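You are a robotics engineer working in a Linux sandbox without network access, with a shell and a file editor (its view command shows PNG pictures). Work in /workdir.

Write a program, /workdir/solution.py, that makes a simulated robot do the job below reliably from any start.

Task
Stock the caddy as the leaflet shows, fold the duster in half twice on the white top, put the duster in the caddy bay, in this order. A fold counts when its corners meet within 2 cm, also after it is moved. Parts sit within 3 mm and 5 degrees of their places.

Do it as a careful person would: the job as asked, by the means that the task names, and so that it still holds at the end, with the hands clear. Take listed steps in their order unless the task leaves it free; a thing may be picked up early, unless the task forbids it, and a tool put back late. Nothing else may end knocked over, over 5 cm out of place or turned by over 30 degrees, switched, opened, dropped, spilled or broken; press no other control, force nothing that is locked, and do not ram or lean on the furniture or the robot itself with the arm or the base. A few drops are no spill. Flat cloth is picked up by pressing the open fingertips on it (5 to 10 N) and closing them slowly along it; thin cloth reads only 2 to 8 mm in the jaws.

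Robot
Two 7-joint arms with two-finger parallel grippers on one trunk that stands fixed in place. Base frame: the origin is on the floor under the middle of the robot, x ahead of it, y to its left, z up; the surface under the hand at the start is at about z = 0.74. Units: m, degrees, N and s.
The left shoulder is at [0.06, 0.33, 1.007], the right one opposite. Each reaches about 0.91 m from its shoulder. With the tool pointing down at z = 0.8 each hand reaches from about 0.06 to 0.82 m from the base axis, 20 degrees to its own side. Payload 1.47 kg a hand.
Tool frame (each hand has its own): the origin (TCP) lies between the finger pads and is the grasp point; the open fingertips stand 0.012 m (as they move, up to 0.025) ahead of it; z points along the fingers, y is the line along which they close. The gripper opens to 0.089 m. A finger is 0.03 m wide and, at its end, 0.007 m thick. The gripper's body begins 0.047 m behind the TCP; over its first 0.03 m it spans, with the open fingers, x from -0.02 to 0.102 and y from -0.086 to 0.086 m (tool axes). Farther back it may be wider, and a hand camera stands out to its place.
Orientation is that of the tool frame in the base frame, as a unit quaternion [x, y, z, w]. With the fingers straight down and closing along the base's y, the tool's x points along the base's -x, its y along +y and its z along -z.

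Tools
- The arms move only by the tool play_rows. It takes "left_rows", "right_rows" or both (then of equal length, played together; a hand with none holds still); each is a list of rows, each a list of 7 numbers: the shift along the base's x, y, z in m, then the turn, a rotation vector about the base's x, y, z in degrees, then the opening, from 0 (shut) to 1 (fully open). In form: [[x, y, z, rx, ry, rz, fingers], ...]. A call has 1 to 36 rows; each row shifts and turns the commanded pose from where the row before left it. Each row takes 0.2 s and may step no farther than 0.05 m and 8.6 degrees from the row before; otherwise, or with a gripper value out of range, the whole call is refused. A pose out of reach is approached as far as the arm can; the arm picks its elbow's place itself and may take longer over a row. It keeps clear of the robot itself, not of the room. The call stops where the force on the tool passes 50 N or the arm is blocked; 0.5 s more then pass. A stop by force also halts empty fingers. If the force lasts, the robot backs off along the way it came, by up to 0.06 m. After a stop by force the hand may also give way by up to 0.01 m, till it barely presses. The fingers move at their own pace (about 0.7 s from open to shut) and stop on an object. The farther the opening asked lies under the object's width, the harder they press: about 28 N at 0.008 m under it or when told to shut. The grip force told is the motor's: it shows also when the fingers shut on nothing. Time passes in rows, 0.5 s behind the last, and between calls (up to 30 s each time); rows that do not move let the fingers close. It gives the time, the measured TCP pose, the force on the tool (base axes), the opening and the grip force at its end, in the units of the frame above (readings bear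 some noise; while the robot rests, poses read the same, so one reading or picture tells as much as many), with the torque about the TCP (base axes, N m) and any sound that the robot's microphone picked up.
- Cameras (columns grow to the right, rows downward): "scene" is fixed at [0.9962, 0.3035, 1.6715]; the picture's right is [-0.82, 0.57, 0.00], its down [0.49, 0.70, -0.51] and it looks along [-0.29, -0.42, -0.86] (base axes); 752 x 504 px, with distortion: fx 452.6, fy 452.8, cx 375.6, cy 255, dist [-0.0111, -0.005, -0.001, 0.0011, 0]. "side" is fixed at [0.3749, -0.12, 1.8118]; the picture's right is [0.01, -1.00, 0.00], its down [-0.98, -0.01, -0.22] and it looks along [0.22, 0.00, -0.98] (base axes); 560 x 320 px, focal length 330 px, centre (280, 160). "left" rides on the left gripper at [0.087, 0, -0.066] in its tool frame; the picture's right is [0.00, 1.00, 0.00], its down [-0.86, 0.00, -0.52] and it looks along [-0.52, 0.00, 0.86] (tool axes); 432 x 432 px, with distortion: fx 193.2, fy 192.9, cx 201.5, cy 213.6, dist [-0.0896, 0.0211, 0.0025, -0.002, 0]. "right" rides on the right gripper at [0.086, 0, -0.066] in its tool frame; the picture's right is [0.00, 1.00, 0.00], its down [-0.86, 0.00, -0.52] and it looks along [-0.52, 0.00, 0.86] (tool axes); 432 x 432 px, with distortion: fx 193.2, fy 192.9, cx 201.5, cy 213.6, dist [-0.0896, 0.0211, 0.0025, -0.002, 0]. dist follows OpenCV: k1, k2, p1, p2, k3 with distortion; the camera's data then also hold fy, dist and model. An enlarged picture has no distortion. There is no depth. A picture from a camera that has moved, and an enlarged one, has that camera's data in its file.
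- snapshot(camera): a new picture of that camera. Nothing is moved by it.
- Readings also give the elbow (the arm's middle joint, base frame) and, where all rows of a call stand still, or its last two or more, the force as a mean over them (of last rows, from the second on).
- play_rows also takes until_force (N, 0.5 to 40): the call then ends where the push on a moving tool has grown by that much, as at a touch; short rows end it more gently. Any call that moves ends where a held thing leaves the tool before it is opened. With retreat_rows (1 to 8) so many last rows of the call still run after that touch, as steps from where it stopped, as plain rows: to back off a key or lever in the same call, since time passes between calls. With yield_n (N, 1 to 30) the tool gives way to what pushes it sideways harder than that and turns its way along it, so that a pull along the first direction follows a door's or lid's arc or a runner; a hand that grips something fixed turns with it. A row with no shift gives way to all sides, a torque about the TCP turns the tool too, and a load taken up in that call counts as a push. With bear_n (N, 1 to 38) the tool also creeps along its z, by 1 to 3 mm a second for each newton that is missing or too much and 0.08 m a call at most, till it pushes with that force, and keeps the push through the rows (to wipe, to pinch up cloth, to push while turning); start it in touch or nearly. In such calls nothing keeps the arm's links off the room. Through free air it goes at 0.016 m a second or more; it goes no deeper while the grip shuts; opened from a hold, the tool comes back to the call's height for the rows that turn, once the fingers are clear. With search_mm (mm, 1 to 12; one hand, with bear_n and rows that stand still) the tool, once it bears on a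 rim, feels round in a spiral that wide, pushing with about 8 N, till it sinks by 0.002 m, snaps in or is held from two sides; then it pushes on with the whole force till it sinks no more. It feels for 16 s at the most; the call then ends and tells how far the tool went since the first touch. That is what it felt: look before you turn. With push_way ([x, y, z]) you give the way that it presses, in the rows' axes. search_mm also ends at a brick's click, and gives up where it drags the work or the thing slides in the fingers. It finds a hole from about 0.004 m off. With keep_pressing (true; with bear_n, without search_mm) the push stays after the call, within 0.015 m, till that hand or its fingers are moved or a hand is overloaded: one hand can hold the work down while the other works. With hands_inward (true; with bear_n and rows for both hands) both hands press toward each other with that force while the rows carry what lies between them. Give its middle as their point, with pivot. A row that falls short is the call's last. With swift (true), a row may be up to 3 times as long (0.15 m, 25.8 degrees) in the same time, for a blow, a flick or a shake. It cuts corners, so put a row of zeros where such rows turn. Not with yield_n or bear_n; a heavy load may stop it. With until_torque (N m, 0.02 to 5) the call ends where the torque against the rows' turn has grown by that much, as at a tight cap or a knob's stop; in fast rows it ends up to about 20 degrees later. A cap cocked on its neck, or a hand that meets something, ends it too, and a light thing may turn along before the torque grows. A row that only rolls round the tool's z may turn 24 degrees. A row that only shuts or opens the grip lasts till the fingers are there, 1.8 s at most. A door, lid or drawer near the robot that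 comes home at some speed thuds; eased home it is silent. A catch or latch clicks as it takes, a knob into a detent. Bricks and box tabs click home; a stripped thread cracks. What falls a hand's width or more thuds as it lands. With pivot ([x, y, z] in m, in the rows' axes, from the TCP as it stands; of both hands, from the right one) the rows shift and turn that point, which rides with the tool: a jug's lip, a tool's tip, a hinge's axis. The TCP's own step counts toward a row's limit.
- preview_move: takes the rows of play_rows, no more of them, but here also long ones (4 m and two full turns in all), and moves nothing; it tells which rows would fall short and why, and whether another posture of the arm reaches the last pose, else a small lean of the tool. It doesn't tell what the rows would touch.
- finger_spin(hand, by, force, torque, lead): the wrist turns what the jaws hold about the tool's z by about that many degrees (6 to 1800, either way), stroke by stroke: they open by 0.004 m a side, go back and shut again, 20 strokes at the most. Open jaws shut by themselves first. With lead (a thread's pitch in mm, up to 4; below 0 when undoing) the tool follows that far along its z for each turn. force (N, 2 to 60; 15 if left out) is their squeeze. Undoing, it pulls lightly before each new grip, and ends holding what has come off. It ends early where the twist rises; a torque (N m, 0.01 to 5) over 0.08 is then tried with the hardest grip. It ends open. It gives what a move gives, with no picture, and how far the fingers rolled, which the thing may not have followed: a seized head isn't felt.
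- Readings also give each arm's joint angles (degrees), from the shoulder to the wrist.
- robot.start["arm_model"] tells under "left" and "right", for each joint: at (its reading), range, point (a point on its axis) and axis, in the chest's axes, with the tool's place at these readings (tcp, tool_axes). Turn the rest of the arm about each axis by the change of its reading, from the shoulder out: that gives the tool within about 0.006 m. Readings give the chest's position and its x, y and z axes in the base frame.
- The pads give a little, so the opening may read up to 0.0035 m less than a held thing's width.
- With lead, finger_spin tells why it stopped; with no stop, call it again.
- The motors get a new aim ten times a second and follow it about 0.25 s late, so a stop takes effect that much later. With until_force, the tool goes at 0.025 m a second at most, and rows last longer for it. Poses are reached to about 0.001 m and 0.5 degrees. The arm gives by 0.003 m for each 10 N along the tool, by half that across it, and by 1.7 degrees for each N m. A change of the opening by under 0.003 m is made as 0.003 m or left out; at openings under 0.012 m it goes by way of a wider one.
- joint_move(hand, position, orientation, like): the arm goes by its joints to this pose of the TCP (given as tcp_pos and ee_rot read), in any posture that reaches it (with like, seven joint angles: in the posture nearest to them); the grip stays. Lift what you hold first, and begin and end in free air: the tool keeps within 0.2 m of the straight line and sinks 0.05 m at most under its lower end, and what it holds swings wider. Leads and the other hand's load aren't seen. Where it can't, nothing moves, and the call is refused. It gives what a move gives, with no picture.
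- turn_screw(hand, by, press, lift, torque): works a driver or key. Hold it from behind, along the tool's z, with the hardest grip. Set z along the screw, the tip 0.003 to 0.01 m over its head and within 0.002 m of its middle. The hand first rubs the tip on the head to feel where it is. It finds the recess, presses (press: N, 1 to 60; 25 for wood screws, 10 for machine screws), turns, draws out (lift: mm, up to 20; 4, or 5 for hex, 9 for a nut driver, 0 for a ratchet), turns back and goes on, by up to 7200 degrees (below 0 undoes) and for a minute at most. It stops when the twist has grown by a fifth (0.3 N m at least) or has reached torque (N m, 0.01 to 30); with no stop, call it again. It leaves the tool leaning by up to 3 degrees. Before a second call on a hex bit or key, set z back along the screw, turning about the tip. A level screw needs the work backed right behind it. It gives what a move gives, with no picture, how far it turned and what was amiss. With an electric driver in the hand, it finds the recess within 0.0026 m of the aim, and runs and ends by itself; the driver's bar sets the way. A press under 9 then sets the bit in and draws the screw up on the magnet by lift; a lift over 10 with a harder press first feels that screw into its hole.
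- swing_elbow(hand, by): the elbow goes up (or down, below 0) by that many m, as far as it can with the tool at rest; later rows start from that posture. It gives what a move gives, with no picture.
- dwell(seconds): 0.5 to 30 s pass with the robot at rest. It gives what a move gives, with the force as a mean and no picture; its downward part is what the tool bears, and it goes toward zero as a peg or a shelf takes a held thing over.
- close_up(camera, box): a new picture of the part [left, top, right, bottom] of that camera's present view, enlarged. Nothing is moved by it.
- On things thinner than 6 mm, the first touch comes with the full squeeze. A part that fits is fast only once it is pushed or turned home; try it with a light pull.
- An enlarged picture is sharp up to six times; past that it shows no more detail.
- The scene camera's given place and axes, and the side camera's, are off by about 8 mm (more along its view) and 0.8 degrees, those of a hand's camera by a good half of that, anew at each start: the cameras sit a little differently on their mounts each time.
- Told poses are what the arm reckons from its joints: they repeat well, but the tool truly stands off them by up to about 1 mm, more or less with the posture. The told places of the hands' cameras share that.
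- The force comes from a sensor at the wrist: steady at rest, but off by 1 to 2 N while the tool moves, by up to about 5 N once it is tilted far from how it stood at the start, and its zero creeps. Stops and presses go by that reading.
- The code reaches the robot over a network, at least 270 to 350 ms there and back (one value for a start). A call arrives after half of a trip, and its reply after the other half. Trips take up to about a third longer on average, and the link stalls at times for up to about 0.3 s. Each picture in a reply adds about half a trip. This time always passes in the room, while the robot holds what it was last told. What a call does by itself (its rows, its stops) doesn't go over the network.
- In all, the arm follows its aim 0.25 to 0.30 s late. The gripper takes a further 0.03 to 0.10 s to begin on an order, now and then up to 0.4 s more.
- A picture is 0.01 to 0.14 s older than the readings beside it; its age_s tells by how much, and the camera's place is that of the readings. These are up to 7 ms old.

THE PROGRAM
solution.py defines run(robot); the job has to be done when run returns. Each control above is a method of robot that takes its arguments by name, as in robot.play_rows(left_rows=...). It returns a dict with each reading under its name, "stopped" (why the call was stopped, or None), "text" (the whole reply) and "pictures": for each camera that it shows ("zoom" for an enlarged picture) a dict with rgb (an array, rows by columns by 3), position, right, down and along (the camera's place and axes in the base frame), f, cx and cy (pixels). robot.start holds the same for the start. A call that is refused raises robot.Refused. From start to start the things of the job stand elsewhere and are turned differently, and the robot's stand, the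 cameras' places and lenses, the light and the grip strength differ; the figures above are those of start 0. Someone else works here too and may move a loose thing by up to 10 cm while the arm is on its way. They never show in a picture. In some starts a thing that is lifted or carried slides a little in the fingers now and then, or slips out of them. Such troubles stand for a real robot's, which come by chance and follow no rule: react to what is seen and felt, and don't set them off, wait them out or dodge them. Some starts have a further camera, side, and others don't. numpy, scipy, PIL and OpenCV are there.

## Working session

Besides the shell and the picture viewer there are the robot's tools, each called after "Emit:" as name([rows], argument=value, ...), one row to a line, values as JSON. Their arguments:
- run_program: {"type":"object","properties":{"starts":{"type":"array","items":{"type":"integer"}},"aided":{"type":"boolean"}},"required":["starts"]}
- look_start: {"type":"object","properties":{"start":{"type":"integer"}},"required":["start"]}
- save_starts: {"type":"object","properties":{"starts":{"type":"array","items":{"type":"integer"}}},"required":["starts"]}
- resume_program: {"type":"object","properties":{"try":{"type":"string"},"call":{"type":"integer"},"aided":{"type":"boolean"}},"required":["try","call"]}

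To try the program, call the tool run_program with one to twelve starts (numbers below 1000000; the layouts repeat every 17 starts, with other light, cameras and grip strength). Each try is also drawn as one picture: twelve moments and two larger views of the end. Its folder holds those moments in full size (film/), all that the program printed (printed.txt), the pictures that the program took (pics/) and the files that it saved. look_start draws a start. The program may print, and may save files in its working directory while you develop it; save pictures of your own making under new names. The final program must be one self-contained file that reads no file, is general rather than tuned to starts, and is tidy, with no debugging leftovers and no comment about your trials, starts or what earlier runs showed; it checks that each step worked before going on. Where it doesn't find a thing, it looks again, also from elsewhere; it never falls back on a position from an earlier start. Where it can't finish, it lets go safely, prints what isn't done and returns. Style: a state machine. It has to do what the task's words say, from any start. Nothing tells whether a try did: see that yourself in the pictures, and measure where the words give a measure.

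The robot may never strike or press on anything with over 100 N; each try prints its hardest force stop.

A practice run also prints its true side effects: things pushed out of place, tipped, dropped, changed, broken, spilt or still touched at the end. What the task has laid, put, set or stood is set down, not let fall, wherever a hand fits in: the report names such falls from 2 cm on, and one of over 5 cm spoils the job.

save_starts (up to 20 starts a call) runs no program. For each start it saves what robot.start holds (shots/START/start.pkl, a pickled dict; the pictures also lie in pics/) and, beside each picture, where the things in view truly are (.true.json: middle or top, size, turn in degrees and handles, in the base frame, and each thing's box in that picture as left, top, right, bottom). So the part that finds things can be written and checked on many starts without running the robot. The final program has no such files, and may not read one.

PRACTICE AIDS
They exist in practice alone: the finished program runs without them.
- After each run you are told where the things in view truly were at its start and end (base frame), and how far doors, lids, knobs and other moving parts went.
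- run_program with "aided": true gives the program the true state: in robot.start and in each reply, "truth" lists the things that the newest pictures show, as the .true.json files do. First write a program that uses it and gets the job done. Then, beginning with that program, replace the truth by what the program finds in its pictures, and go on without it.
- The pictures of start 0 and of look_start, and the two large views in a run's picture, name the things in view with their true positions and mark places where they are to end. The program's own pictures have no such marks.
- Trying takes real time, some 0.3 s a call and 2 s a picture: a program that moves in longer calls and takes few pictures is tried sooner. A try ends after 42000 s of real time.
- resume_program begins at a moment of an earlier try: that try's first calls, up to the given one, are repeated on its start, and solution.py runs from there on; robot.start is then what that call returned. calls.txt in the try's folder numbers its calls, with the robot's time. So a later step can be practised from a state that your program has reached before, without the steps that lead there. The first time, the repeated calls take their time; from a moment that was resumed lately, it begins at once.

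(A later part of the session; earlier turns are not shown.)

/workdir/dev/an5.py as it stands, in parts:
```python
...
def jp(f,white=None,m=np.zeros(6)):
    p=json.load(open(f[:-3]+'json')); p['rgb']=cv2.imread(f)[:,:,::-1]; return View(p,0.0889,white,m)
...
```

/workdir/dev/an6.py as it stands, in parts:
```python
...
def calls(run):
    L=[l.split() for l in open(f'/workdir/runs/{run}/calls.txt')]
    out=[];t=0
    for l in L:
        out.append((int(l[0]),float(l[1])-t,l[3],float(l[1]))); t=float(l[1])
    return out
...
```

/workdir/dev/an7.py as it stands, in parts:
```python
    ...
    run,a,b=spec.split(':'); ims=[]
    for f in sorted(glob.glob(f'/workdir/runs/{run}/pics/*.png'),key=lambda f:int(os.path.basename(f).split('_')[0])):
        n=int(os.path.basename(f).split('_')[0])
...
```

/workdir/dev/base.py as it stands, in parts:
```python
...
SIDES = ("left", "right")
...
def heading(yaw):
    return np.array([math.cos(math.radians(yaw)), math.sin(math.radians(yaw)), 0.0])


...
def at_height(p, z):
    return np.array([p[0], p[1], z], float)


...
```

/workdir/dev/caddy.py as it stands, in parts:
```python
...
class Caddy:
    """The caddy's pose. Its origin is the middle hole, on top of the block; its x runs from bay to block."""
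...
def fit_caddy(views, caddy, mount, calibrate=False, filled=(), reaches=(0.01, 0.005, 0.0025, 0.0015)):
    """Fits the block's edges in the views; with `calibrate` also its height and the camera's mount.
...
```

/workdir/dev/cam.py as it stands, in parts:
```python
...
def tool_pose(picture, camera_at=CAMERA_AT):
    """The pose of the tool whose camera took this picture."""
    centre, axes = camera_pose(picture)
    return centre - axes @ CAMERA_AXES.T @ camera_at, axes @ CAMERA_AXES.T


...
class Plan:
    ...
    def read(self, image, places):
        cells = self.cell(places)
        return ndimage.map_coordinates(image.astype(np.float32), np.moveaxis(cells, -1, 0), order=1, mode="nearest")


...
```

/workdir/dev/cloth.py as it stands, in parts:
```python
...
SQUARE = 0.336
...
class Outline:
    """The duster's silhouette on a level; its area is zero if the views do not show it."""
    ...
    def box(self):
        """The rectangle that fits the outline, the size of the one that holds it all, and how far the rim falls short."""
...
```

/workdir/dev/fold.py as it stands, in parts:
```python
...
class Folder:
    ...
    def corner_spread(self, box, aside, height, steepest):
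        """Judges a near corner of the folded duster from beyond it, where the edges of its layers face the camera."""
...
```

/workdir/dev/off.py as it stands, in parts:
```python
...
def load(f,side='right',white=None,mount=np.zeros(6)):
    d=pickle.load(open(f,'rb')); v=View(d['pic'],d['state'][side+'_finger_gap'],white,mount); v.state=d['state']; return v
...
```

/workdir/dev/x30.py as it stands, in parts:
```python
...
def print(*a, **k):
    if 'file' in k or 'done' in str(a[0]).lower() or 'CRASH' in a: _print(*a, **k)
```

```bash
cd /workdir; python3 - <<'E'
import math,itertools
C={127:[[0.565, -0.443, 0.747], [0.564, -0.44, 0.762], [0.557, -0.438, 0.752], [0.558, -0.437, 0.751]],
128:[[0.556, -0.438, 0.747], [0.559, -0.437, 0.758], [0.56, -0.442, 0.758], [0.563, -0.447, 0.747]],
129:[[0.559, -0.445, 0.747], [0.571, -0.443, 0.749], [0.568, -0.445, 0.75], [0.568, -0.443, 0.752]],
130:[[0.571, -0.448, 0.748], [0.579, -0.451, 0.748], [0.576, -0.446, 0.757], [0.571, -0.444, 0.757]],
131:[[0.574, -0.449, 0.748], [0.585, -0.452, 0.747], [0.578, -0.447, 0.753], [0.574, -0.447, 0.752]],
132:[[0.558, -0.447, 0.747], [0.55, -0.433, 0.752], [0.553, -0.436, 0.753], [0.561, -0.437, 0.755]],
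133:[[0.578, -0.446, 0.759], [0.587, -0.452, 0.747], [0.572, -0.444, 0.747], [0.573, -0.444, 0.749]],
135:[[0.567, -0.441, 0.753], [0.573, -0.441, 0.748], [0.574, -0.442, 0.747], [0.587, -0.45, 0.748]],
136:[[0.559, -0.442, 0.754], [0.563, -0.445, 0.747], [0.557, -0.44, 0.749], [0.559, -0.442, 0.75]],
137:[[0.573, -0.447, 0.759], [0.579, -0.451, 0.747], [0.567, -0.446, 0.748], [0.569, -0.444, 0.749]]}
for k,c in C.items(): print(k,round(1e3*max(math.dist(a,b) for a,b in itertools.combinations(c,2)),1),'level',round(1e3*max(math.dist(a[:2],b[:2]) for a,b in itertools.combinations(c,2)),1),[round(1e3*math.dist(c[i],c[(i+1)%4]),1) for i in range(4)])
E
cat dev/an5.py dev/off.py; cat dev/cloth.py; for d in runs/089_*; do echo $d $(stat -c %y $d/solution.py | cut -c12-19) $(stat -c %y $d/printed.txt | cut -c12-19) $(tail -1 $d/calls.txt); done
```

```text
127 15.3 level 9.4 [15.3, 12.4, 1.7, 10.0]
128 15.4 level 11.4 [11.4, 5.1, 12.4, 11.4]
129 12.3 level 12.2 [12.3, 3.7, 2.8, 10.5]
130 13.9 level 10.6 [8.5, 10.7, 5.4, 9.8]
131 13.1 level 12.1 [11.4, 10.5, 4.1, 4.5]
132 16.9 level 16.1 [16.9, 4.4, 8.3, 13.2]
133 17.0 level 17.0 [16.2, 17.0, 2.2, 11.4]
135 22.5 level 21.9 [7.8, 1.7, 15.3, 22.5]
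136 8.6 level 7.8 [8.6, 8.1, 3.0, 4.0]
137 14.0 level 13.0 [14.0, 13.0, 3.0, 11.2]
from off import *
def jp(f,white=None,m=np.zeros(6)):
    p=json.load(open(f[:-3]+'json')); p['rgb']=cv2.imread(f)[:,:,::-1]; return View(p,0.0889,white,m)
def replay(run):
    Z=sorted(glob.glob(run+'/pics/*zoom.png'),key=lambda f:int(os.path.basename(f).split('_')[0]))
    W={s:jp(sorted(glob.glob(run+f'/pics/0??_{s}.png'))[1]).white for s in SIDES}
    c,m,s=fit_caddy([jp(f,W['right']) for f in Z[:6]],Caddy([0.857,-0.375,0.768],0),np.zeros(6),True,reaches=(0.014,0.01,0.005,0.0025,0.0015))
    box=None
    for f in Z[50:]:
        p=json.load(open(f[:-3]+'json')); n=os.path.basename(f).split('_')[0]
        if p['position'][2]>1.07:
            bay=p['position'][1]<-0.3
            o=Outline([jp(f,W['right'],m)],0.752 if bay else 0.743); box=None
            if not o.area: continue
            a=o.area/SQUARE**2
            if not bay and 0.22<a<0.29: o=Outline(o.views,0.746)
            if 0.22<a<0.29 or 0.45<a<0.52:
                b=o.box(); w=SQUARE if a>0.4 else SQUARE/2
                if np.abs(b.size-[SQUARE/2,w]).max()<0.011 and b.lack<0.03 and abs(b.yaw)<12:
                    box=b; print('\n',n,'BAY' if bay else 'F1' if a>0.4 else 'F2','%d,%d/%d,%d l%d'%tuple(1e3*np.r_[b.size,b.outer,b.lack]+.5),'' if o.smooth() else 'rough',end=' '); continue
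            print('%d'%(10*a),end='')
        elif box and p['along'][2]>-0.97:
            aside=1 if p['position'][1]>0.1 else -1
            first,second=heading(box.yaw),-aside*heading(box.yaw+90)
            corner=at_height(box.middle-(box.size[0]*first+box.size[1]*second)/2,0.748 if bay else 0.742)
            v=jp(f,W['left']) if aside>0 else jp(f,W['right'],m)
            print('C(%.0f,%.0f)'%tuple(1e3*corner_spread(v,corner,first,second)),end=' ')
if __name__=='__main__':
    for r in sys.argv[1:]:
        print('\n==',r,end=' '); replay('/workdir/runs/'+r)
import sys,pickle,glob,os,json
for _f in ['base','cam','caddy','parts','cloth']:
    if os.path.exists(f'/workdir/dev/{_f}.py'): exec(open(f'/workdir/dev/{_f}.py').read())
sys.path.insert(0,'/workdir/dev')
from mont import mont
np.set_printoptions(precision=4, suppress=True, linewidth=200)
def load(f,side='right',white=None,mount=np.zeros(6)):
    d=pickle.load(open(f,'rb')); v=View(d['pic'],d['state'][side+'_finger_gap'],white,mount); v.state=d['state']; return v
def grid(im,x0,y0,res,step,sx=1,sy=1):
    im=im.copy()
    for k in range(-200,200):
        u=int(round((k*step-x0)*sx/res)); v=int(round((k*step-y0)*sy/res))
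        if 0<=u<im.shape[1]:
            im[:,u]=im[:,u]*0.6+np.array([0,255,255])*0.4; cv2.putText(im,'%g'%round(k*step*1000),(u+2,10),0,0.35,(255,0,0),1)
        if 0<=v<im.shape[0]:
            im[v]=im[v]*0.6+np.array([0,255,255])*0.4; cv2.putText(im,'%g'%round(k*step*1000),(2,v-2),0,0.35,(255,0,0),1)
    return im
def gray(a,lo,hi): return cv2.cvtColor(np.clip((a-lo)/(hi-lo)*255,0,255).astype(np.uint8),cv2.COLOR_GRAY2BGR)
def pic(run,n):
    d=(glob.glob(f'/workdir/runs/{run}')+glob.glob(f'/workdir/runs/{run}*'))[0]
    p=pickle.load(open(f'{d}/c/{n:03d}.pkl','rb')); p['rgb']=cv2.imread(f'{d}/c/{n:03d}.png')[:,:,::-1]
    m=pickle.load(open(f'{d}/c/m{n:03d}.pkl','rb')) if os.path.exists(f'{d}/c/m{n:03d}.pkl') else dict(gap=0.089,white=None,mount=np.zeros(6))
    v=View(p,m['gap'],m['white'],m['mount']); v.meta=m; return v
def note(*a): pass


# ---------------------------------------------------------------- seeing the duster

SQUARE = 0.336

Edge = collections.namedtuple("Edge", "middle along inward length")
Tip = collections.namedtuple("Tip", "point way merit")
Box = collections.namedtuple("Box", "middle yaw size outer lack")


def is_yellow(view):
    return view.yellow > 0.17


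def corner_spread(view, corner, first, second):
    """At a folded corner whose edges leave it these two ways: how blunt it is, and how far within it the top layer ends."""
    step = 0.0005
    steps = np.arange(-50, 130) * step
    points = corner + steps[:, None, None] * first + steps[:, None] * second
    cells = np.argwhere(ndimage.binary_opening((view.sample(view.yellow, points) > 0.12) & view.clear(points))[:120, :120])
    if not len(cells) or cells.min(0).max() > 90:
        return np.full(2, np.inf)
    light = np.log(view.sample(view.light, points) + 0.02)
    shadows = np.max([ndimage.gaussian_filter(light, wide) - ndimage.gaussian_filter(light, narrow)
                      for wide, narrow in (((3, 5), (1, 5)), ((5, 3), (5, 1)))], axis=0)
    diagonal = cells.min(0)[:, None] + np.arange(80)
    lines = np.flatnonzero(shadows[tuple(diagonal)] > 0.016)
    return step * np.array([np.linalg.norm(cells - cells.min(0), axis=1).min(), lines.max(initial=0)])


class Outline:
    """The duster's silhouette on a level; its area is zero if the views do not show it."""

    def __init__(self, views, level):
        self.views, self.level, self.plan = views, level, Plan([0.3, -0.7], [1.1, 0.6], 0.002)
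        cover, self.seen = self.plan.mean(views, level, is_yellow)
        labels, _ = ndimage.label(cover > 0.5)
        sizes = np.bincount(labels.ravel())[1:] * self.plan.step ** 2
        self.area = sizes.max(initial=0.0) * (sizes.max(initial=0.0) > 0.005)
        if self.area:
            mask = ndimage.binary_fill_holes(labels == sizes.argmax() + 1)
            self.whole = bool(self.seen[ndimage.binary_dilation(mask, iterations=2)].all())
            self.middle = at_height(self.plan.xy[mask].mean(0), 0.0)
            inside, outside = ndimage.distance_transform_edt(mask), ndimage.distance_transform_edt(~mask)
            self.depths = ndimage.gaussian_filter(np.where(mask, inside - 0.5, 0.5 - outside), 0.7) * self.plan.step
            cells = max(cv2.findContours(mask.astype(np.uint8), cv2.RETR_EXTERNAL, cv2.CHAIN_APPROX_NONE)[0], key=len)
            self.rim = np.pad(self.plan.place(cells[:, 0, ::-1]), ((0, 0), (0, 1)))

    def depth(self, points):
        """How far points lie within the outline; below zero outside it."""
        points = np.asarray(points, float)
        return self.plan.read(self.depths, points.reshape(-1, 3)).reshape(points.shape[:-1])

    def span(self, point, way):
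        """Where a line through the point first enters the outline and last leaves it."""
        steps = np.arange(-0.4, 0.4, 0.0005)
        inside = steps[self.depth(point + steps[:, None] * way) > 0]
        return np.array([inside[0], inside[-1]]) if len(inside) else np.zeros(2)

    def vertices(self, tolerance):
        hull = cv2.convexHull(self.rim[:, :2].astype(np.float32))
        return np.pad(cv2.approxPolyDP(hull, tolerance, True)[:, 0].astype(float), ((0, 0), (0, 1)))

    def full_edges(self):
        """The straight stretches that are as long as a side of the duster and have square ends."""
        vertices = self.vertices(0.012)
        for a, b in zip(vertices, np.roll(vertices, 1, 0)):
            middle, along, half = (a + b) / 2, unit(b - a), math.dist(a, b) / 2
            if half < 0.1:
                continue
            for reach in (0.016, 0.009, 0.006):
                inward = np.cross(along, UP) * np.sign(np.cross(along, UP) @ (self.middle - middle))
                s, t = (self.rim - middle) @ along, (self.rim - middle) @ inward
                near = (np.abs(t) < reach) & (np.abs(s) < half - 0.012)
                if near.sum() > 20:
                    slope, offset = np.polyfit(s[near], t[near], 1)
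                    middle, along = middle + offset * inward, unit(along + slope * inward)
            middle = middle - inward * self.plan.step / 2
            first, second = (self.span(middle + d * inward, along) for d in (0.018, 0.048))
            ends = 1.6 * first - 0.6 * second
            edge = Edge(middle + ends.mean() * along, along, inward, ends[1] - ends[0])
            line = edge.middle + np.linspace(-0.45, 0.45, 30)[:, None] * edge.length * along
            if (abs(edge.length - SQUARE + 0.01) < 0.035 and np.abs(first - second).max() < 0.012
                    and np.abs(self.depth(line)).max() < 0.02):
                yield edge

    def crisp(self, edge):
        """Whether the outline fills both corners at the ends of an edge."""
        corners = edge.middle + np.outer((-0.5, 0.5), edge.along) * edge.length
        note("crisp", self.depth(corners).round(4))
        return self.depth(corners).min() > -0.009

    def box(self):
        """The rectangle that fits the outline, the size of the one that holds it all, and how far the rim falls short."""
        middle, _, yaw = cv2.minAreaRect(self.rim[:, :2].astype(np.float32) * 1000)

        def local(p):
            return (self.rim[:, :2] - p[:2]) @ turn([0, 0, p[2]])[:2, :2]

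        start = np.array([*np.divide(middle, 1000), wrap(yaw, 90), 0, 0])
        start[3:] = np.ptp(local(start), axis=0) / 2
        scale = np.array([0.001, 0.001, 0.5, 0.001, 0.001])
        fit, off = robust_fit(lambda p: (np.abs(local(p)) - p[3:]).max(1), start, scale, start, 30 * scale, 0.003)
        return Box(at_height(fit, 0.0), fit[2], 2 * fit[3:] + self.plan.step, 2 * start[3:] + self.plan.step, -off.min())

    def creases(self):
        """How sharply the light changes in each cell, as it does at a fold or at a layer's edge."""
        light = np.log(self.plan.mean(self.views, self.level, lambda view: view.light)[0] + 0.02)
        return np.hypot(*np.gradient(ndimage.gaussian_filter(light, 0.7)))

    def smooth(self):
        """Whether no flap lies turned back on the duster."""
        note("smooth", np.sort(self.creases()[self.depths > 0.022])[-15:-14])
        return (self.creases()[self.depths > 0.022] > 0.07).sum() < 15

    def tips(self):
        """The points that stand out, each with the way it points and how much it looks like a free, flat corner."""
        creases = self.creases()
        rings = self.rim[:, None, None] + np.array([0.016, 0.032, 0.05])[:, None, None] * spokes(48)
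        inside = self.depth(rings) > 0
        shares = inside.mean(2)
        sharpness = ndimage.gaussian_filter1d(shares.mean(1), 1.0, mode="wrap")
        found = []
        for i in np.flatnonzero((sharpness == ndimage.minimum_filter1d(sharpness, 25, mode="wrap")) & (sharpness < 0.44)):
            away = np.linalg.norm(self.plan.xy - self.rim[i, :2], axis=-1)
            patch = (away < 0.06) & (self.depths > 0.006)
            if patch.sum() > 20 and self.seen[away < 0.012].all():
                rough, stubby = np.sqrt(np.mean(creases[patch] ** 2)), max(0.135 - math.dist(self.rim[i], self.middle), 0)
                merit = 1 - 4 * np.abs(shares[i] - 0.25).mean() - 8 * rough - 10 * stubby
                found.append(Tip(self.rim[i], unit(self.rim[i] - rings[i][inside[i]].mean(0)), merit))
        return sorted(found, key=lambda tip: -tip.merit)

    def foothold(self, target, closing, gap, margin):
        """The place nearest to the target at which both open fingertips stand on the duster, or None."""
        places = Plan(target - 0.07, target + 0.07, 0.002).at(0.0).reshape(-1, 3)
        places = places[np.minimum(*(self.depth(places + s * gap * closing) for s in (0.5, -0.5))) > margin]
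        return places[np.linalg.norm(places - target, axis=1).argmin()] if len(places) else None

    def agreement(self, view, place):
        """The share of the surroundings of a place in which a newer view shows the duster where this outline has it."""
        points = Plan(place - 0.09, place + 0.09, 0.004).at(self.level)
        depth = self.depth(points)
        telling = view.clear(points) & (np.abs(depth) > 0.008) & (np.abs(depth) < 0.035)
        same = (view.sample(is_yellow(view).astype(np.float32), points) > 0.5) == (depth > 0)
        return same[telling].mean() if telling.any() else 1.0
runs/089_start126 20:59:53 06:39:32 3966 10735.4 s joint_move
runs/089_start127 20:59:31 22:46:46 907 2351.5 s joint_move
runs/089_start128 20:59:56 03:27:57 2465 6848.2 s joint_move
runs/089_start129 20:59:33 23:38:46 1301 3397.8 s joint_move
runs/089_start130 20:59:57 21:50:31 541 1298.9 s joint_move
runs/089_start131 20:59:57 21:34:03 427 946.4 s joint_move
runs/089_start132 20:59:56 06:29:15 3932 10543.8 s joint_move
runs/089_start133 20:59:32 03:42:40 2730 7285.3 s joint_move
runs/089_start134 20:59:31 06:44:09 4015 10911.8 s joint_move
runs/089_start135 20:59:54 01:13:08 1818 4753.4 s joint_move
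runs/089_start136 20:59:32 00:52:53 1666 4475.7 s joint_move
runs/089_start137 20:59:29 23:03:11 979 2620.7 s joint_move
```

```bash
cd /workdir/dev; export OMP_NUM_THREADS=1 OPENBLAS_NUM_THREADS=1; (timeout 550 python3 an5.py 089_start126 089_start135 089_start133 > /tmp/a1.txt 2>&1 &  timeout 550 python3 an5.py 089_start134 089_start132 > /tmp/a2.txt 2>&1; wait); cat /tmp/a1.txt /tmp/a2.txt | cut -c1-170
```

```text
== 089_start126 2133323333377
 346 F1 166,332/173,336 l5  C(2,7) C(2,2) 222222222111102222344444444387
 635 F1 165,335/172,339 l5  C(4,3) C(2,2) 
 663 F2 169,165/174,170 l3  C(3,8) 
 669 F2 169,165/174,170 l3  
 678 F2 164,165/167,170 l4  
 700 BAY 169,169/180,172 l6  C(7,14) 
 706 BAY 170,168/178,172 l3  2233332222344587
 885 F1 165,332/173,337 l5  C(2,8) C(1,6) 444222233333333332222122223677
 1168 F1 165,336/169,340 l9  C(2,2) C(3,2) 2232232133333322224775355233344375322233322222222134422223654785647525432368
 1941 F1 164,334/171,340 l5  C(2,2) C(2,8) 
 1968 F2 179,172/192,176 l16  
 1970 F2 174,171/190,176 l13  35588
 2060 F1 165,333/172,340 l4  C(1,10) C(4,5) 463322222222233233333323544332222354355575421244487
 2561 F1 164,334/170,340 l5  C(1,17) 855477
 2665 F1 166,335/172,340 l7  C(2,16) 77
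 2727 F1 166,336/172,342 l7  C(2,15) 7533367
 2841 F1 165,335/173,342 l6  C(1,11) C(12,8) 77
 2905 F1 166,337/171,345 l9  C(2,12) C(7,7) 465333377
 3044 F1 164,333/174,342 l16  44244233375576344222265397
 3383 F1 165,335/171,339 l13  7
 3422 F1 166,335/170,340 l9  C(2,12) C(7,5) 
 3449 F2 170,167/175,171 l5  C(9,12) 
 3455 F2 168,166/172,171 l7  465466265478
 3630 F1 165,334/172,341 l4  C(9,6) C(2,12) 46
 3695 F1 158,331/166,338 l12  54367
 3785 F1 165,335/170,340 l6  C(4,4) C(2,10) 
 3812 F2 170,166/174,170 l4  C(3,12) 
 3818 F2 170,165/174,170 l4  
 3826 F2 171,167/178,178 l25  
 3828 F2 164,167/168,176 l23  2222333233322222222223322223333322
== 089_start135 213333333322223223233334477
 486 F1 164,333/169,338 l14  7
 525 F1 165,337/172,342 l10  C(3,2) C(7,10) 46
 593 F1 165,344/173,360 l11  5434488
 708 F1 166,333/173,337 l6  C(5,10) C(3,0) 44435475477
 882 F1 166,333/172,335 l4  C(2,9) C(1,0) 
 910 F2 176,166/182,170 l9  
 912 F2 174,166/179,170 l9  44413365365444235577753867
 1229 F1 166,334/171,339 l7  C(4,3) C(5,4) 
 1256 F2 170,166/173,170 l3  C(3,7) 
 1262 F2 170,166/174,170 l3  
 1271 F2 161,165/167,170 l6  
 1293 BAY 171,171/186,175 l7  
 1295 BAY 172,171/186,175 l6  33333333333233333544332222267
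 1542 F1 166,333/172,338 l5  C(4,2) C(1,9) 4554433333345522222222467
 1786 F1 166,334/172,338 l6  C(5,16) 7
 1828 F1 167,334/173,339 l5  C(2,2) C(2,6) 
 1855 F2 169,167/173,171 l3  C(4,5) 
 1861 F2 170,166/174,171 l3  
 1870 F2 159,165/163,168 l4  2
== 089_start133 21222224378
 363 F1 165,331/173,339 l5  C(3,7) C(2,3) 45422222220222244312543333222234335454367
 770 F1 165,334/171,339 l10  C(2,2) C(2,8) 
 798 F2 172,166/177,169 l6  C(11,11) 
 804 F2 170,167/176,172 l6  333233333332367
 952 F1 165,331/171,338 l5  C(3,3) C(2,2) 
 980 F2 168,165/175,169 l3  C(1,8) 
 986 F2 169,165/175,168 l3  
 994 F2 166,166/172,168 l2  
 1002 F2 164,166/170,168 l4  
 1010 F2 163,166/169,169 l5  
 1032 BAY 171,169/181,173 l10  C(5,14) 
 1038 BAY 170,168/181,172 l7  3333333322333223577
 1238 F1 165,336/170,340 l15 rough 44367
 1328 F1 165,335/172,342 l5  C(3,2) C(2,2) 43333322212377
 1481 F1 166,334/172,342 l7  C(17,16) 44387
 1575 F1 166,335/173,346 l3  C(14,10) 44222222223332333236787774322344365233475874222222222233222014447422222332232354475255777
 2451 F1 165,333/173,340 l5  C(2,2) C(3,3) 4442222333457
 2620 F1 166,333/173,338 l7  C(8,6) C(3,8) 433333357
 2748 F1 165,333/171,337 l5  C(2,4) C(3,5) 
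 2776 F2 170,167/174,171 l4  C(5,10) 
 2782 F2 170,166/173,172 l3  
 2791 F2 164,165/166,168 l3  
 2812 BAY 172,168/178,172 l9  C(8,11) 
== 089_start134 2156535587
 357 F1 166,332/175,336 l6  C(1,10) C(2,3) 
 387 F2 169,165/174,168 l3  C(1,12) 
 393 F2 169,164/173,168 l3  
 402 F2 163,165/166,170 l8  
 424 BAY 164,166/170,172 l4  C(2,18) 
 431 BAY 165,168/170,175 l6  22222564222233345534443222224677
 756 F1 166,334/171,339 l12  44233344233354344333333333122222232367
 1130 F1 165,332/173,336 l5  C(4,2) C(13,11) 4435475465277
 1313 F1 164,334/171,338 l8  C(4,6) C(2,3) 
 1341 F2 170,166/174,170 l4  C(1,12) 
 1347 F2 170,166/174,170 l5  
 1356 F2 164,166/170,170 l4  
 1377 BAY 174,168/182,173 l5  C(9,16) 
 1383 BAY 173,168/180,172 l5  333322224433545445587
 1610 F1 165,333/172,338 l5  C(0,8) C(1,3) 467
 1696 F1 166,332/174,338 l6  C(1,8) C(1,1) 
 1724 F2 175,164/180,170 l4  
 1726 F2 173,165/177,168 l4  565467
 1825 F1 164,333/171,339 l6  C(1,10) C(2,1) 
 1852 F2 170,166/174,169 l2  C(6,12) 
 1858 F2 170,165/174,169 l3  
 1867 F2 165,166/170,169 l4  
 1889 F2 166,165/171,168 l3  
 1908 F2 165,165/169,168 l3  
 1910 F2 165,165/169,170 l5  222146535587
 2052 F1 166,333/173,340 l6  C(3,10) C(6,4) 465367
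 2170 F1 163,337/172,343 l8 rough 544443487
 2286 F1 165,334/172,338 l4  C(1,8) C(1,0) 43443478
 2405 F1 166,334/173,339 l6  C(3,2) C(4,10) 
 2432 F2 171,167/174,174 l4  C(8,7) 
 2438 F2 168,167/174,176 l4  3332344244387
 2588 F1 165,334/172,342 l5  C(4,2) C(4,5) 
 2616 F2 172,167/174,170 l5  C(7,12) 
 2622 F2 169,167/176,171 l5  22211220222122213778
 2804 F1 170,339/184,352 l9  33333487
 2935 F1 165,334/174,341 l7  C(3,2) C(5,6) 44444434312222213331222255536753575444444487
 3424 F1 165,333/173,340 l5  C(6,5) C(2,2) 
 3451 F2 171,169/180,174 l11  
 3453 F2 169,168/177,173 l8  11222236587522222222222122222543332222224433245434422223333222442223323223322
== 089_start132 2144433333333677
 449 F1 167,335/175,343 l5  C(4,10) C(14,10) 334443343367
 613 F1 166,337/175,347 l7  C(11,9) 442664444444333233333543442222111122222222222357
 1068 F1 167,333/174,342 l9  C(4,18) 3322222232333334423665467
 1292 F1 166,334/173,340 l5  C(6,5) C(4,13) 8
 1336 F1 163,336/174,342 l9 rough 442233333322222222313557878
 1624 F1 166,335/173,342 l5  C(3,14) 44265344367
 1790 F1 166,334/172,337 l4  C(2,12) C(5,5) 
 1818 F2 172,167/176,171 l4  C(3,14) 
 1824 F2 169,166/173,171 l3  4442678
 1942 F1 167,335/172,343 l7  C(0,10) C(2,2) 444365377
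 2101 F1 165,335/172,342 l5  C(9,6) 8
 2142 F1 167,336/175,342 l5  C(3,12) C(7,6) 
 2170 F2 170,166/174,172 l3  C(8,16) 
 2176 F2 168,166/174,171 l3  33323332333234334444344643333367
 2469 F1 168,332/176,340 l7  C(3,5) C(8,10) 22333333323333367
 2630 F1 166,335/174,341 l10  C(4,4) C(6,13) 
 2657 F2 170,168/176,172 l3  C(6,10) 
 2663 F2 171,167/175,171 l3  
 2672 F2 165,167/168,172 l3  
 2693 BAY 174,172/184,174 l7  C(10,18) 
 2699 BAY 172,171/180,176 l5  22222222222222302233665567
 2927 F1 165,334/173,337 l5  C(2,12) C(4,2) 
 2954 F2 171,166/176,170 l3  C(8,13) 
 2960 F2 167,166/172,169 l3  22344377
 3084 F1 167,334/177,342 l7  C(1,0) C(3,4) 
 3111 F2 174,169/182,174 l9  
 3113 F2 172,169/178,174 l7  478
 3181 F1 165,337/172,344 l10  C(4,5) C(6,16) 8
 3225 F1 166,335/173,344 l5  C(7,9) C(6,5) 4443333344543332646534436588
 3569 F1 166,335/174,338 l4  C(1,1) C(2,10) 22322333333332222222237753557534326688
 3959 F1 166,335/175,341 l8  C(9,11) C(2,2) 
 3986 F2 170,167/173,171 l4  C(8,10) 
 3992 F2 169,166/173,171 l4  
 4001 F2 162,166/168,168 l5  
 4022 BAY 169,168/179,172 l3  C(5,9) 
```

```bash
cd /workdir/dev; export OMP_NUM_THREADS=1 OPENBLAS_NUM_THREADS=1
cat > an9.py <<'E'
from an5 import *
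import pickle
cv2.setNumThreads(1)
def scan(run):
    Z=sorted(glob.glob(run+'/pics/*zoom.png'),key=lambda f:int(os.path.basename(f).split('_')[0]))
    W={s:jp(sorted(glob.glob(run+f'/pics/0??_{s}.png'))[1]).white for s in SIDES}
    c,m,s=fit_caddy([jp(f,W['right']) for f in Z[:6]],Caddy([0.857,-0.375,0.768],0),np.zeros(6),True,reaches=(0.014,0.01,0.005,0.0025,0.0015))
    return Z,W,c,m
if __name__=='__main__':
    S={}
    for run in sorted(glob.glob('/workdir/runs/08[039]_*')):
        Z,W,c,m=scan(run); top=c.origin[2]-Caddy.BLOCK; S[run]=(W,m,top)
        if 'Done' not in open(run+'/printed.txt').read(): continue
        o=Outline([jp(Z[-2],W['right'],m)],top+0.012); b=o.box()
        first,second=heading(b.yaw),heading(b.yaw+90)
        corner=at_height(b.middle-(b.size[0]*first+b.size[1]*second)/2,top+0.008)
        print(run[-3:],'%.1f,%.1f/%.1f,%.1f l%.1f'%tuple(1e3*np.r_[b.size,b.outer,b.lack]),'C(%.1f,%.1f)'%tuple(1e3*corner_spread(jp(Z[-1],W['right'],m),corner,first,second)),len(open(run+'/calls.txt').readlines()),flush=True)
        if run.endswith('135'): cv2.imwrite('/workdir/v/a.png',np.hstack([cv2.resize(cv2.imread(f),(520,520)) for f in Z[-3:]]))
    pickle.dump(S,open('/workdir/dev/setups.pkl','wb'))
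E
time python3 an9.py; ls ../runs/089_start135/pics | sort -n | tail -30 | tr '\n' ' '; tail -50 ../runs/089_start135/calls.txt | tr '\n' ';'
```

```text
102 169.7,168.5/176.9,173.3 l4.0 C(2.5,12.5) 448
103 165.2,172.3/170.0,176.0 l4.2 C(4.7,9.0) 503
104 166.8,169.1/173.9,173.2 l4.5 C(1.8,11.5) 323
105 163.2,168.7/168.0,172.6 l3.8 C(0.7,12.0) 1965
106 162.6,170.1/168.8,174.3 l4.1 C(0.5,12.0) 411
108 170.7,168.8/186.1,172.9 l4.3 C(3.8,10.0) 512
109 165.0,168.9/170.6,177.1 l3.2 C(1.1,12.5) 2148
110 166.1,168.1/174.2,172.3 l3.2 C(2.5,14.0) 2016
111 166.6,169.6/174.2,174.4 l3.9 C(2.1,13.0) 443
112 164.4,169.4/170.3,176.4 l4.8 C(0.7,0.0) 382
113 171.4,168.7/183.1,172.5 l5.4 C(4.0,9.5) 520
114 164.3,169.2/168.6,173.5 l3.7 C(2.1,10.5) 1843
115 164.0,169.6/172.1,173.8 l4.0 C(2.5,7.0) 495
116 164.9,167.8/168.6,172.6 l3.6 C(3.9,8.0) 1242
117 168.1,168.4/180.0,172.2 l3.2 C(5.0,11.5) 1529
118 166.2,169.8/173.7,174.1 l4.0 C(3.2,9.5) 359
119 168.8,169.4/185.1,172.7 l4.9 C(6.7,11.5) 765
120 174.4,168.5/180.0,174.0 l5.0 C(7.6,11.5) 1945
121 170.4,168.7/180.5,173.3 l4.4 C(7.1,11.0) 3151
122 162.7,169.5/168.6,175.0 l4.6 C(3.6,15.0) 2368
123 165.2,169.1/173.9,174.2 l4.8 C(2.2,6.5) 441
124 167.6,169.8/178.6,172.5 l3.8 C(7.3,12.5) 2106
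125 168.1,169.9/174.4,175.9 l3.6 C(4.1,9.5) 451
127 169.7,167.4/175.4,172.3 l4.3 C(6.0,12.5) 907
128 168.7,169.8/176.5,173.7 l4.2 C(6.7,11.0) 2465
129 166.2,168.8/172.9,172.5 l4.9 C(1.4,11.5) 1301
130 167.9,170.0/174.5,173.8 l5.2 C(5.6,11.5) 541
131 172.2,168.9/180.2,172.0 l4.3 C(5.6,10.5) 427
132 168.8,168.2/177.5,172.2 l4.1 C(5.1,8.5) 3932
133 173.2,168.4/178.0,172.0 l7.7 C(7.6,11.5) 2730
135 157.3,171.8/164.5,176.5 l7.2 C(7.6,6.0) 1818
136 167.8,169.3/172.8,173.3 l5.0 C(4.5,5.5) 1666
137 171.2,169.6/179.0,174.5 l2.9 C(5.1,12.0) 979
1810_zoom.json 1810_zoom.png 1814_left.json 1814_left.png 1815_right.json 1815_right.png 1828_zoom.json 1828_zoom.png 1831_zoom.json 1831_zoom.png 1834_zoom.json 1834_zoom.png 1838_left.json 1838_left.png 1839_right.json 1839_right.png 1855_zoom.json 1855_zoom.png 1858_zoom.json 1858_zoom.png 1861_zoom.json 1861_zoom.png 1863_right.json 1863_right.png 1870_zoom.json 1870_zoom.png 1892_zoom.json 1892_zoom.png 1895_zoom.json 1895_zoom.png 1769 4634.6 s play_rows;1770 4634.9 s close_up;1771 4637.2 s joint_move;1772 4641.4 s play_rows;1773 4641.6 s close_up;1774 4645.3 s joint_move;1775 4647.7 s play_rows;1776 4648.0 s close_up;1777 4650.3 s play_rows;1778 4650.6 s snapshot;1779 4652.3 s play_rows;1780 4653.7 s play_rows;1781 4656.1 s play_rows;1782 4657.5 s play_rows;1783 4658.5 s play_rows;1784 4660.3 s play_rows;1785 4660.6 s close_up;1786 4663.2 s joint_move;1787 4664.6 s play_rows;1788 4667.6 s joint_move;1789 4670.6 s joint_move;1790 4672.6 s play_rows;1791 4674.2 s play_rows;1792 4675.6 s play_rows;1793 4676.9 s play_rows;1794 4678.1 s play_rows;1795 4679.9 s play_rows;1796 4696.9 s play_rows;1797 4701.1 s play_rows;1798 4705.9 s play_rows;1799 4707.4 s swing_elbow;1800 4712.3 s play_rows;1801 4714.3 s play_rows;1802 4717.5 s play_rows;1803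 4721.0 s joint_move;1804 4724.7 s joint_move;1805 4726.3 s play_rows;1806 4726.6 s close_up;1807 4728.8 s joint_move;1808 4733.4 s play_rows;1809 4733.6 s close_up;1810 4736.9 s joint_move;1811 4739.3 s play_rows;1812 4741.9 s play_rows;1813 4743.5 s joint_move;1814 4745.1 s play_rows;1815 4747.7 s play_rows;1816 4749.3 s joint_move;1817 4750.9 s joint_move;1818 4753.4 s joint_move;
real	0m18.140s
user	0m17.209s
sys	0m0.608s
```

View /workdir/v/a.png

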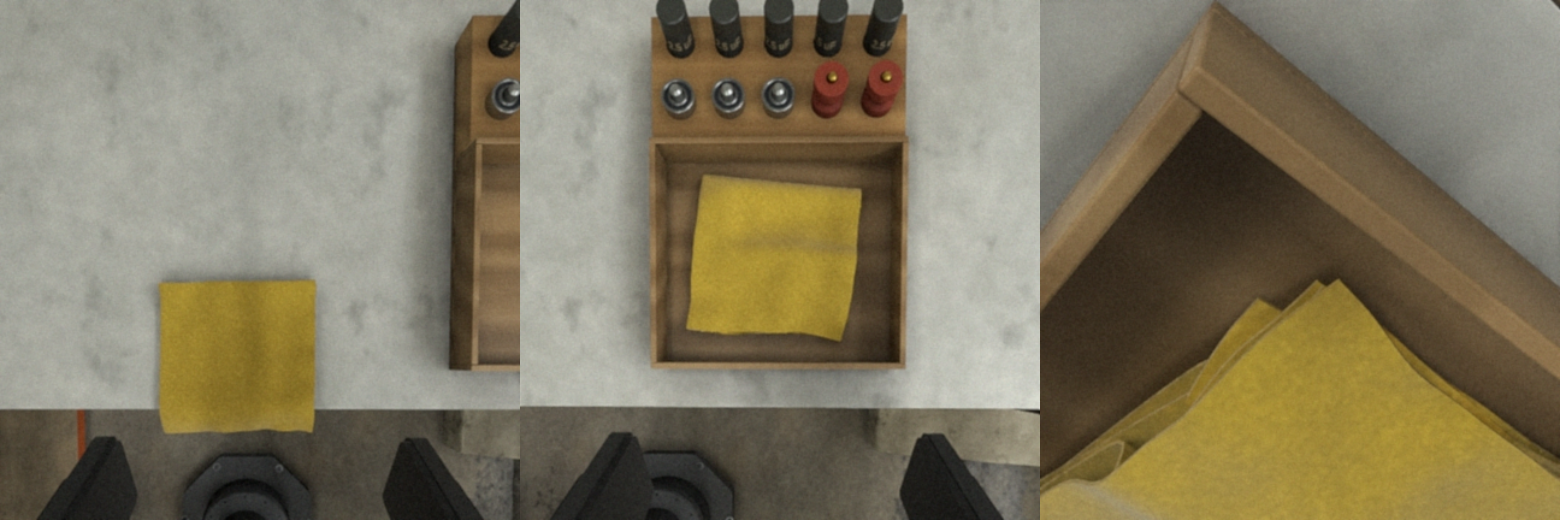

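```bash
cd /workdir/dev; export OMP_NUM_THREADS=1 OPENBLAS_NUM_THREADS=1; mkdir -p /tmp/fun
cat > an10.py <<'E'
from an5 import *
import pickle
cv2.setNumThreads(1)
S=pickle.load(open('/workdir/dev/setups.pkl','rb'))
runs=sorted(S,key=lambda r:-len(open(r+'/calls.txt').readlines()))[int(sys.argv[1])::2]
for run in runs:
    W,m,top=S[run]; ev=[]; box=None
    F=sorted(glob.glob(run+'/pics/*.png'),key=lambda f:int(os.path.basename(f).split('_')[0]))
    Z=[f for f in F if f.endswith('zoom.png')]
    for f in F[F.index(Z[50]):]:
        p=json.load(open(f[:-3]+'json')); n,k=os.path.basename(f)[:-4].split('_'); n=int(n)
        e=dict(n=n,k=k,pos=p['position'],f=f)
        if k in SIDES:
            e['tcp'],e['axes']=tool_pose(p)
        elif p['position'][2]>1.07:
            bay=p['position'][1]<-0.3
            o=Outline([jp(f,W['right'],m)],top+(0.012 if bay else 0.003)); box=None; e['k']='top'; e['bay']=bay
            e['share']=a=o.area/SQUARE**2
            if o.area:
                e['rim']=o.rim.astype(np.float32); e['whole']=o.whole
                if 0.22<a<0.30 or 0.45<a<0.53:
                    b=o.box(); w=SQUARE if a>0.4 else SQUARE/2
                    if np.abs(b.size-[SQUARE/2,w]).max()<0.02 and b.lack<0.04 and abs(b.yaw)<12:
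                        box=b; e['box']=tuple(b)
        elif box and p['along'][2]>-0.97:
            aside=1 if p['position'][1]>0.1 else -1
            first,second=heading(box.yaw),-aside*heading(box.yaw+90)
            corner=at_height(box.middle-(box.size[0]*first+box.size[1]*second)/2,top+(0.008 if bay else 0.002))
            v=jp(f,W['left']) if aside>0 else jp(f,W['right'],m)
            e['k']='corner'; e['C']=corner_spread(v,corner,first,second)
        ev.append(e)
    pickle.dump(ev,open('/tmp/fun/'+run[-3:]+'.pkl','wb'))
E
(timeout 570 python3 an10.py 0 & timeout 570 python3 an10.py 1; wait); ls /tmp/fun | wc -l
```

```text
36
```

```bash
cd /workdir/dev; cat > an11.py <<'E'
import pickle,glob,numpy as np,collections,math
SQ=0.336
def steps(r):
    ev=pickle.load(open(f'/tmp/fun/{r}.pkl','rb'))
    # start at first 'left' snapshot preceded by two top views
    i=next((i for i,e in enumerate(ev) if e['k']=='top' and abs(e['pos'][0]-0.545)<0.012 and e['pos'][2]>1.075 and e.get('share',0)>0.1),None)
    if i is None: return []
    return ev[i:]
def code(e):
    if e['k']=='top':
        c='%d'%min(9,10*e['share'])
        if 'box' in e: c='[B]' if e['bay'] else '[1]' if e['share']>0.4 else '[2]'
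        return c if abs(e['pos'][0]-0.545)<0.012 else "'"
    return dict(left='L',right='R',corner='c',zoom='z')[e['k']]
if __name__=='__main__':
    for r in (126,134,132): print(r,''.join(code(e) for e in steps(r)))
E
python3 an11.py
```

```text
126 2'L33''L33''LL3R7LR7LR[1]ccLR2'LL22''L22''L11''L22''LL3R4'L44''LR4'L3R8LR7LR[1]ccLR[2]c[2]R[2][B]c'R2'L33''LL22''L3R4'LL5R8LR7LR[1]ccLR[1]LR4'L22''L33''L3R3'L33''L22''L22''L3R6LR7LR7LR[1]ccLR2'LL3R2'L3R2'L33''L33'LL22'L4R7LR7'L3R5'L2R3'L3R4'L3R7'L3R2''LL33''L22''L22''L3R4'L22''L3R6'L4R7LR8'L6'LR7'L2R5'LR3'L3R6LR8LR[1]ccLR[2]'L3R5'LR8LR8LR[1]ccLR[1]LR6LR3'L22''L22''L2R3'L23''L33''L3R5'L4R3'L22''L3R5'L3R5'L5R7'L4R2'L2R4'L4R8LR7LR[1]cLR8'L5'LR7LR7LR[1]cLR7LR7LR[1]cLR7'L3'L3R6LR7LR[1]ccLR7LR7LR[1]ccLR[1]LR6'L3''L3R7LR7LR[1]LR4'LL2R4'L2R3'L3R7'LL5R7'L3R4'L2R2'L2R6'L3R9LR7LR[1]LR7LR[1]ccLR[2]c'L4R6'LL4R6'L2R6'L4R7LR8LR[1]ccLR[1]LR6LR[1]LR[1]'L3R6LR7LR[1]ccLR[2]c[2]R[2]'L22''L33''L3R3'L22''L22''L22''L22''L3R3'LL33'L2
134 2'L5R6'L3R5'LR8LR7LR[1]ccLR[2]c[2]R[2][B]c'L22''L2R5LR6'L22''L33'L4R5'L3R4'L4R3'L22''L4R6LR7LR7LR[1]LR4'L2R3'L3R4'L2R3'L3R5'L3R4'LR3'L33''L33''L22''L22''L3R6LR7LR[1]ccLR4'L3R5'LR7'L4R6'L2R7LR7LR[1]ccLR[2]c[2]R[2][B]c'L33''L22''L4R4'L3R5'LR5'L4R5'LR8LR7LR[1]ccLR[1]LR6LR7LR[1]ccLR[2]'L5R6'L4R6LR7LR[1]ccLR[2]c[2]R[2][2][2]'L22''L4R6'L3R5'LR8LR7LR[1]ccLR4LR6'L3R6LR7LR[1]LR5'L44''L4R8LR7LR[1]ccLR4'L44'L4R7LR8LR[1]ccLR[2]c'L33''L3R4'L2R4'L3R8LR7LR[1]ccLR[2]c'LL22''L12''L22''L22''L3R7LR7LR8LR[1]LR3'LL3R3'L4R8LR7LR[1]ccLR[1]LR4'L4R4'L3R4'L12'L22''L33''LL22''L5R5'LL3R6LR7'L3R5LR7'L4R4'L4R4'L4R8LR7LR[1]ccLR[2]'LR1'L22''L3R6'LR8LR8'L22''LL22''L22''L22''L2R5'L33''L22''L2R4'L33'L4R5'L3R4'L22''L3R3'L3R2'L3R4'L2R2'L3R3'L3R2'L3R3'L2
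132 2'L4R4'L3R3'L33''L3R6LR7LR7LR[1]ccLR3'L44''LL3R4'L3R6LR7LR[1]cLR4'LL2R6'LR4''L44''L33''L33''L3R5'L3R4'LL22''LL11''L2R2'LL22''L22''L3R5LR7LR[1]cLR3'LL22''L22''L33''L34''L3R6''L3R6LR7LR[1]ccLR8LR[1]LR4'LL22''LL33''L22''L22''L3'L3R5'LR7LR8LR7LR8LR[1]cLR4'L2R5'LL3R4'L3R6LR7LR[1]ccLR[2]c'L4R4'L2R6LR7LR8LR[1]ccLR4LR4'L3R6'LL3R7LR7LR[1]cLR7LR[1]ccLR[2]c'LL33''L33''L33''L3R4'L3R4'4'L3R4'LR6'L33''L3R6LR7LR[1]ccLR2'L33''L33''L33''L3R6LR7LR[1]ccLR[2]c[2]R[2][B]c'L22''L22''L22''L22''''LL2R3'L6R6'L5R6LR7LR[1]ccLR[2]c'LR2'L3R4'L3R7LR7LR[1]ccLR[2]'L4R7LR8LR[1]ccLR8LR[1]ccLR[1]LR4'L33''L3R4'LR5'L3R3'L2R6'LR6'LL3R4'L3R6'LR8LR8LR[1]ccLR2'L3R2'L33''L33''L22''L22''L3R7LR7'LL3R5'LR7'L3R4'L2R6'LR8LR8LR[1]ccLR[2]c[2]R[2][B]c
```

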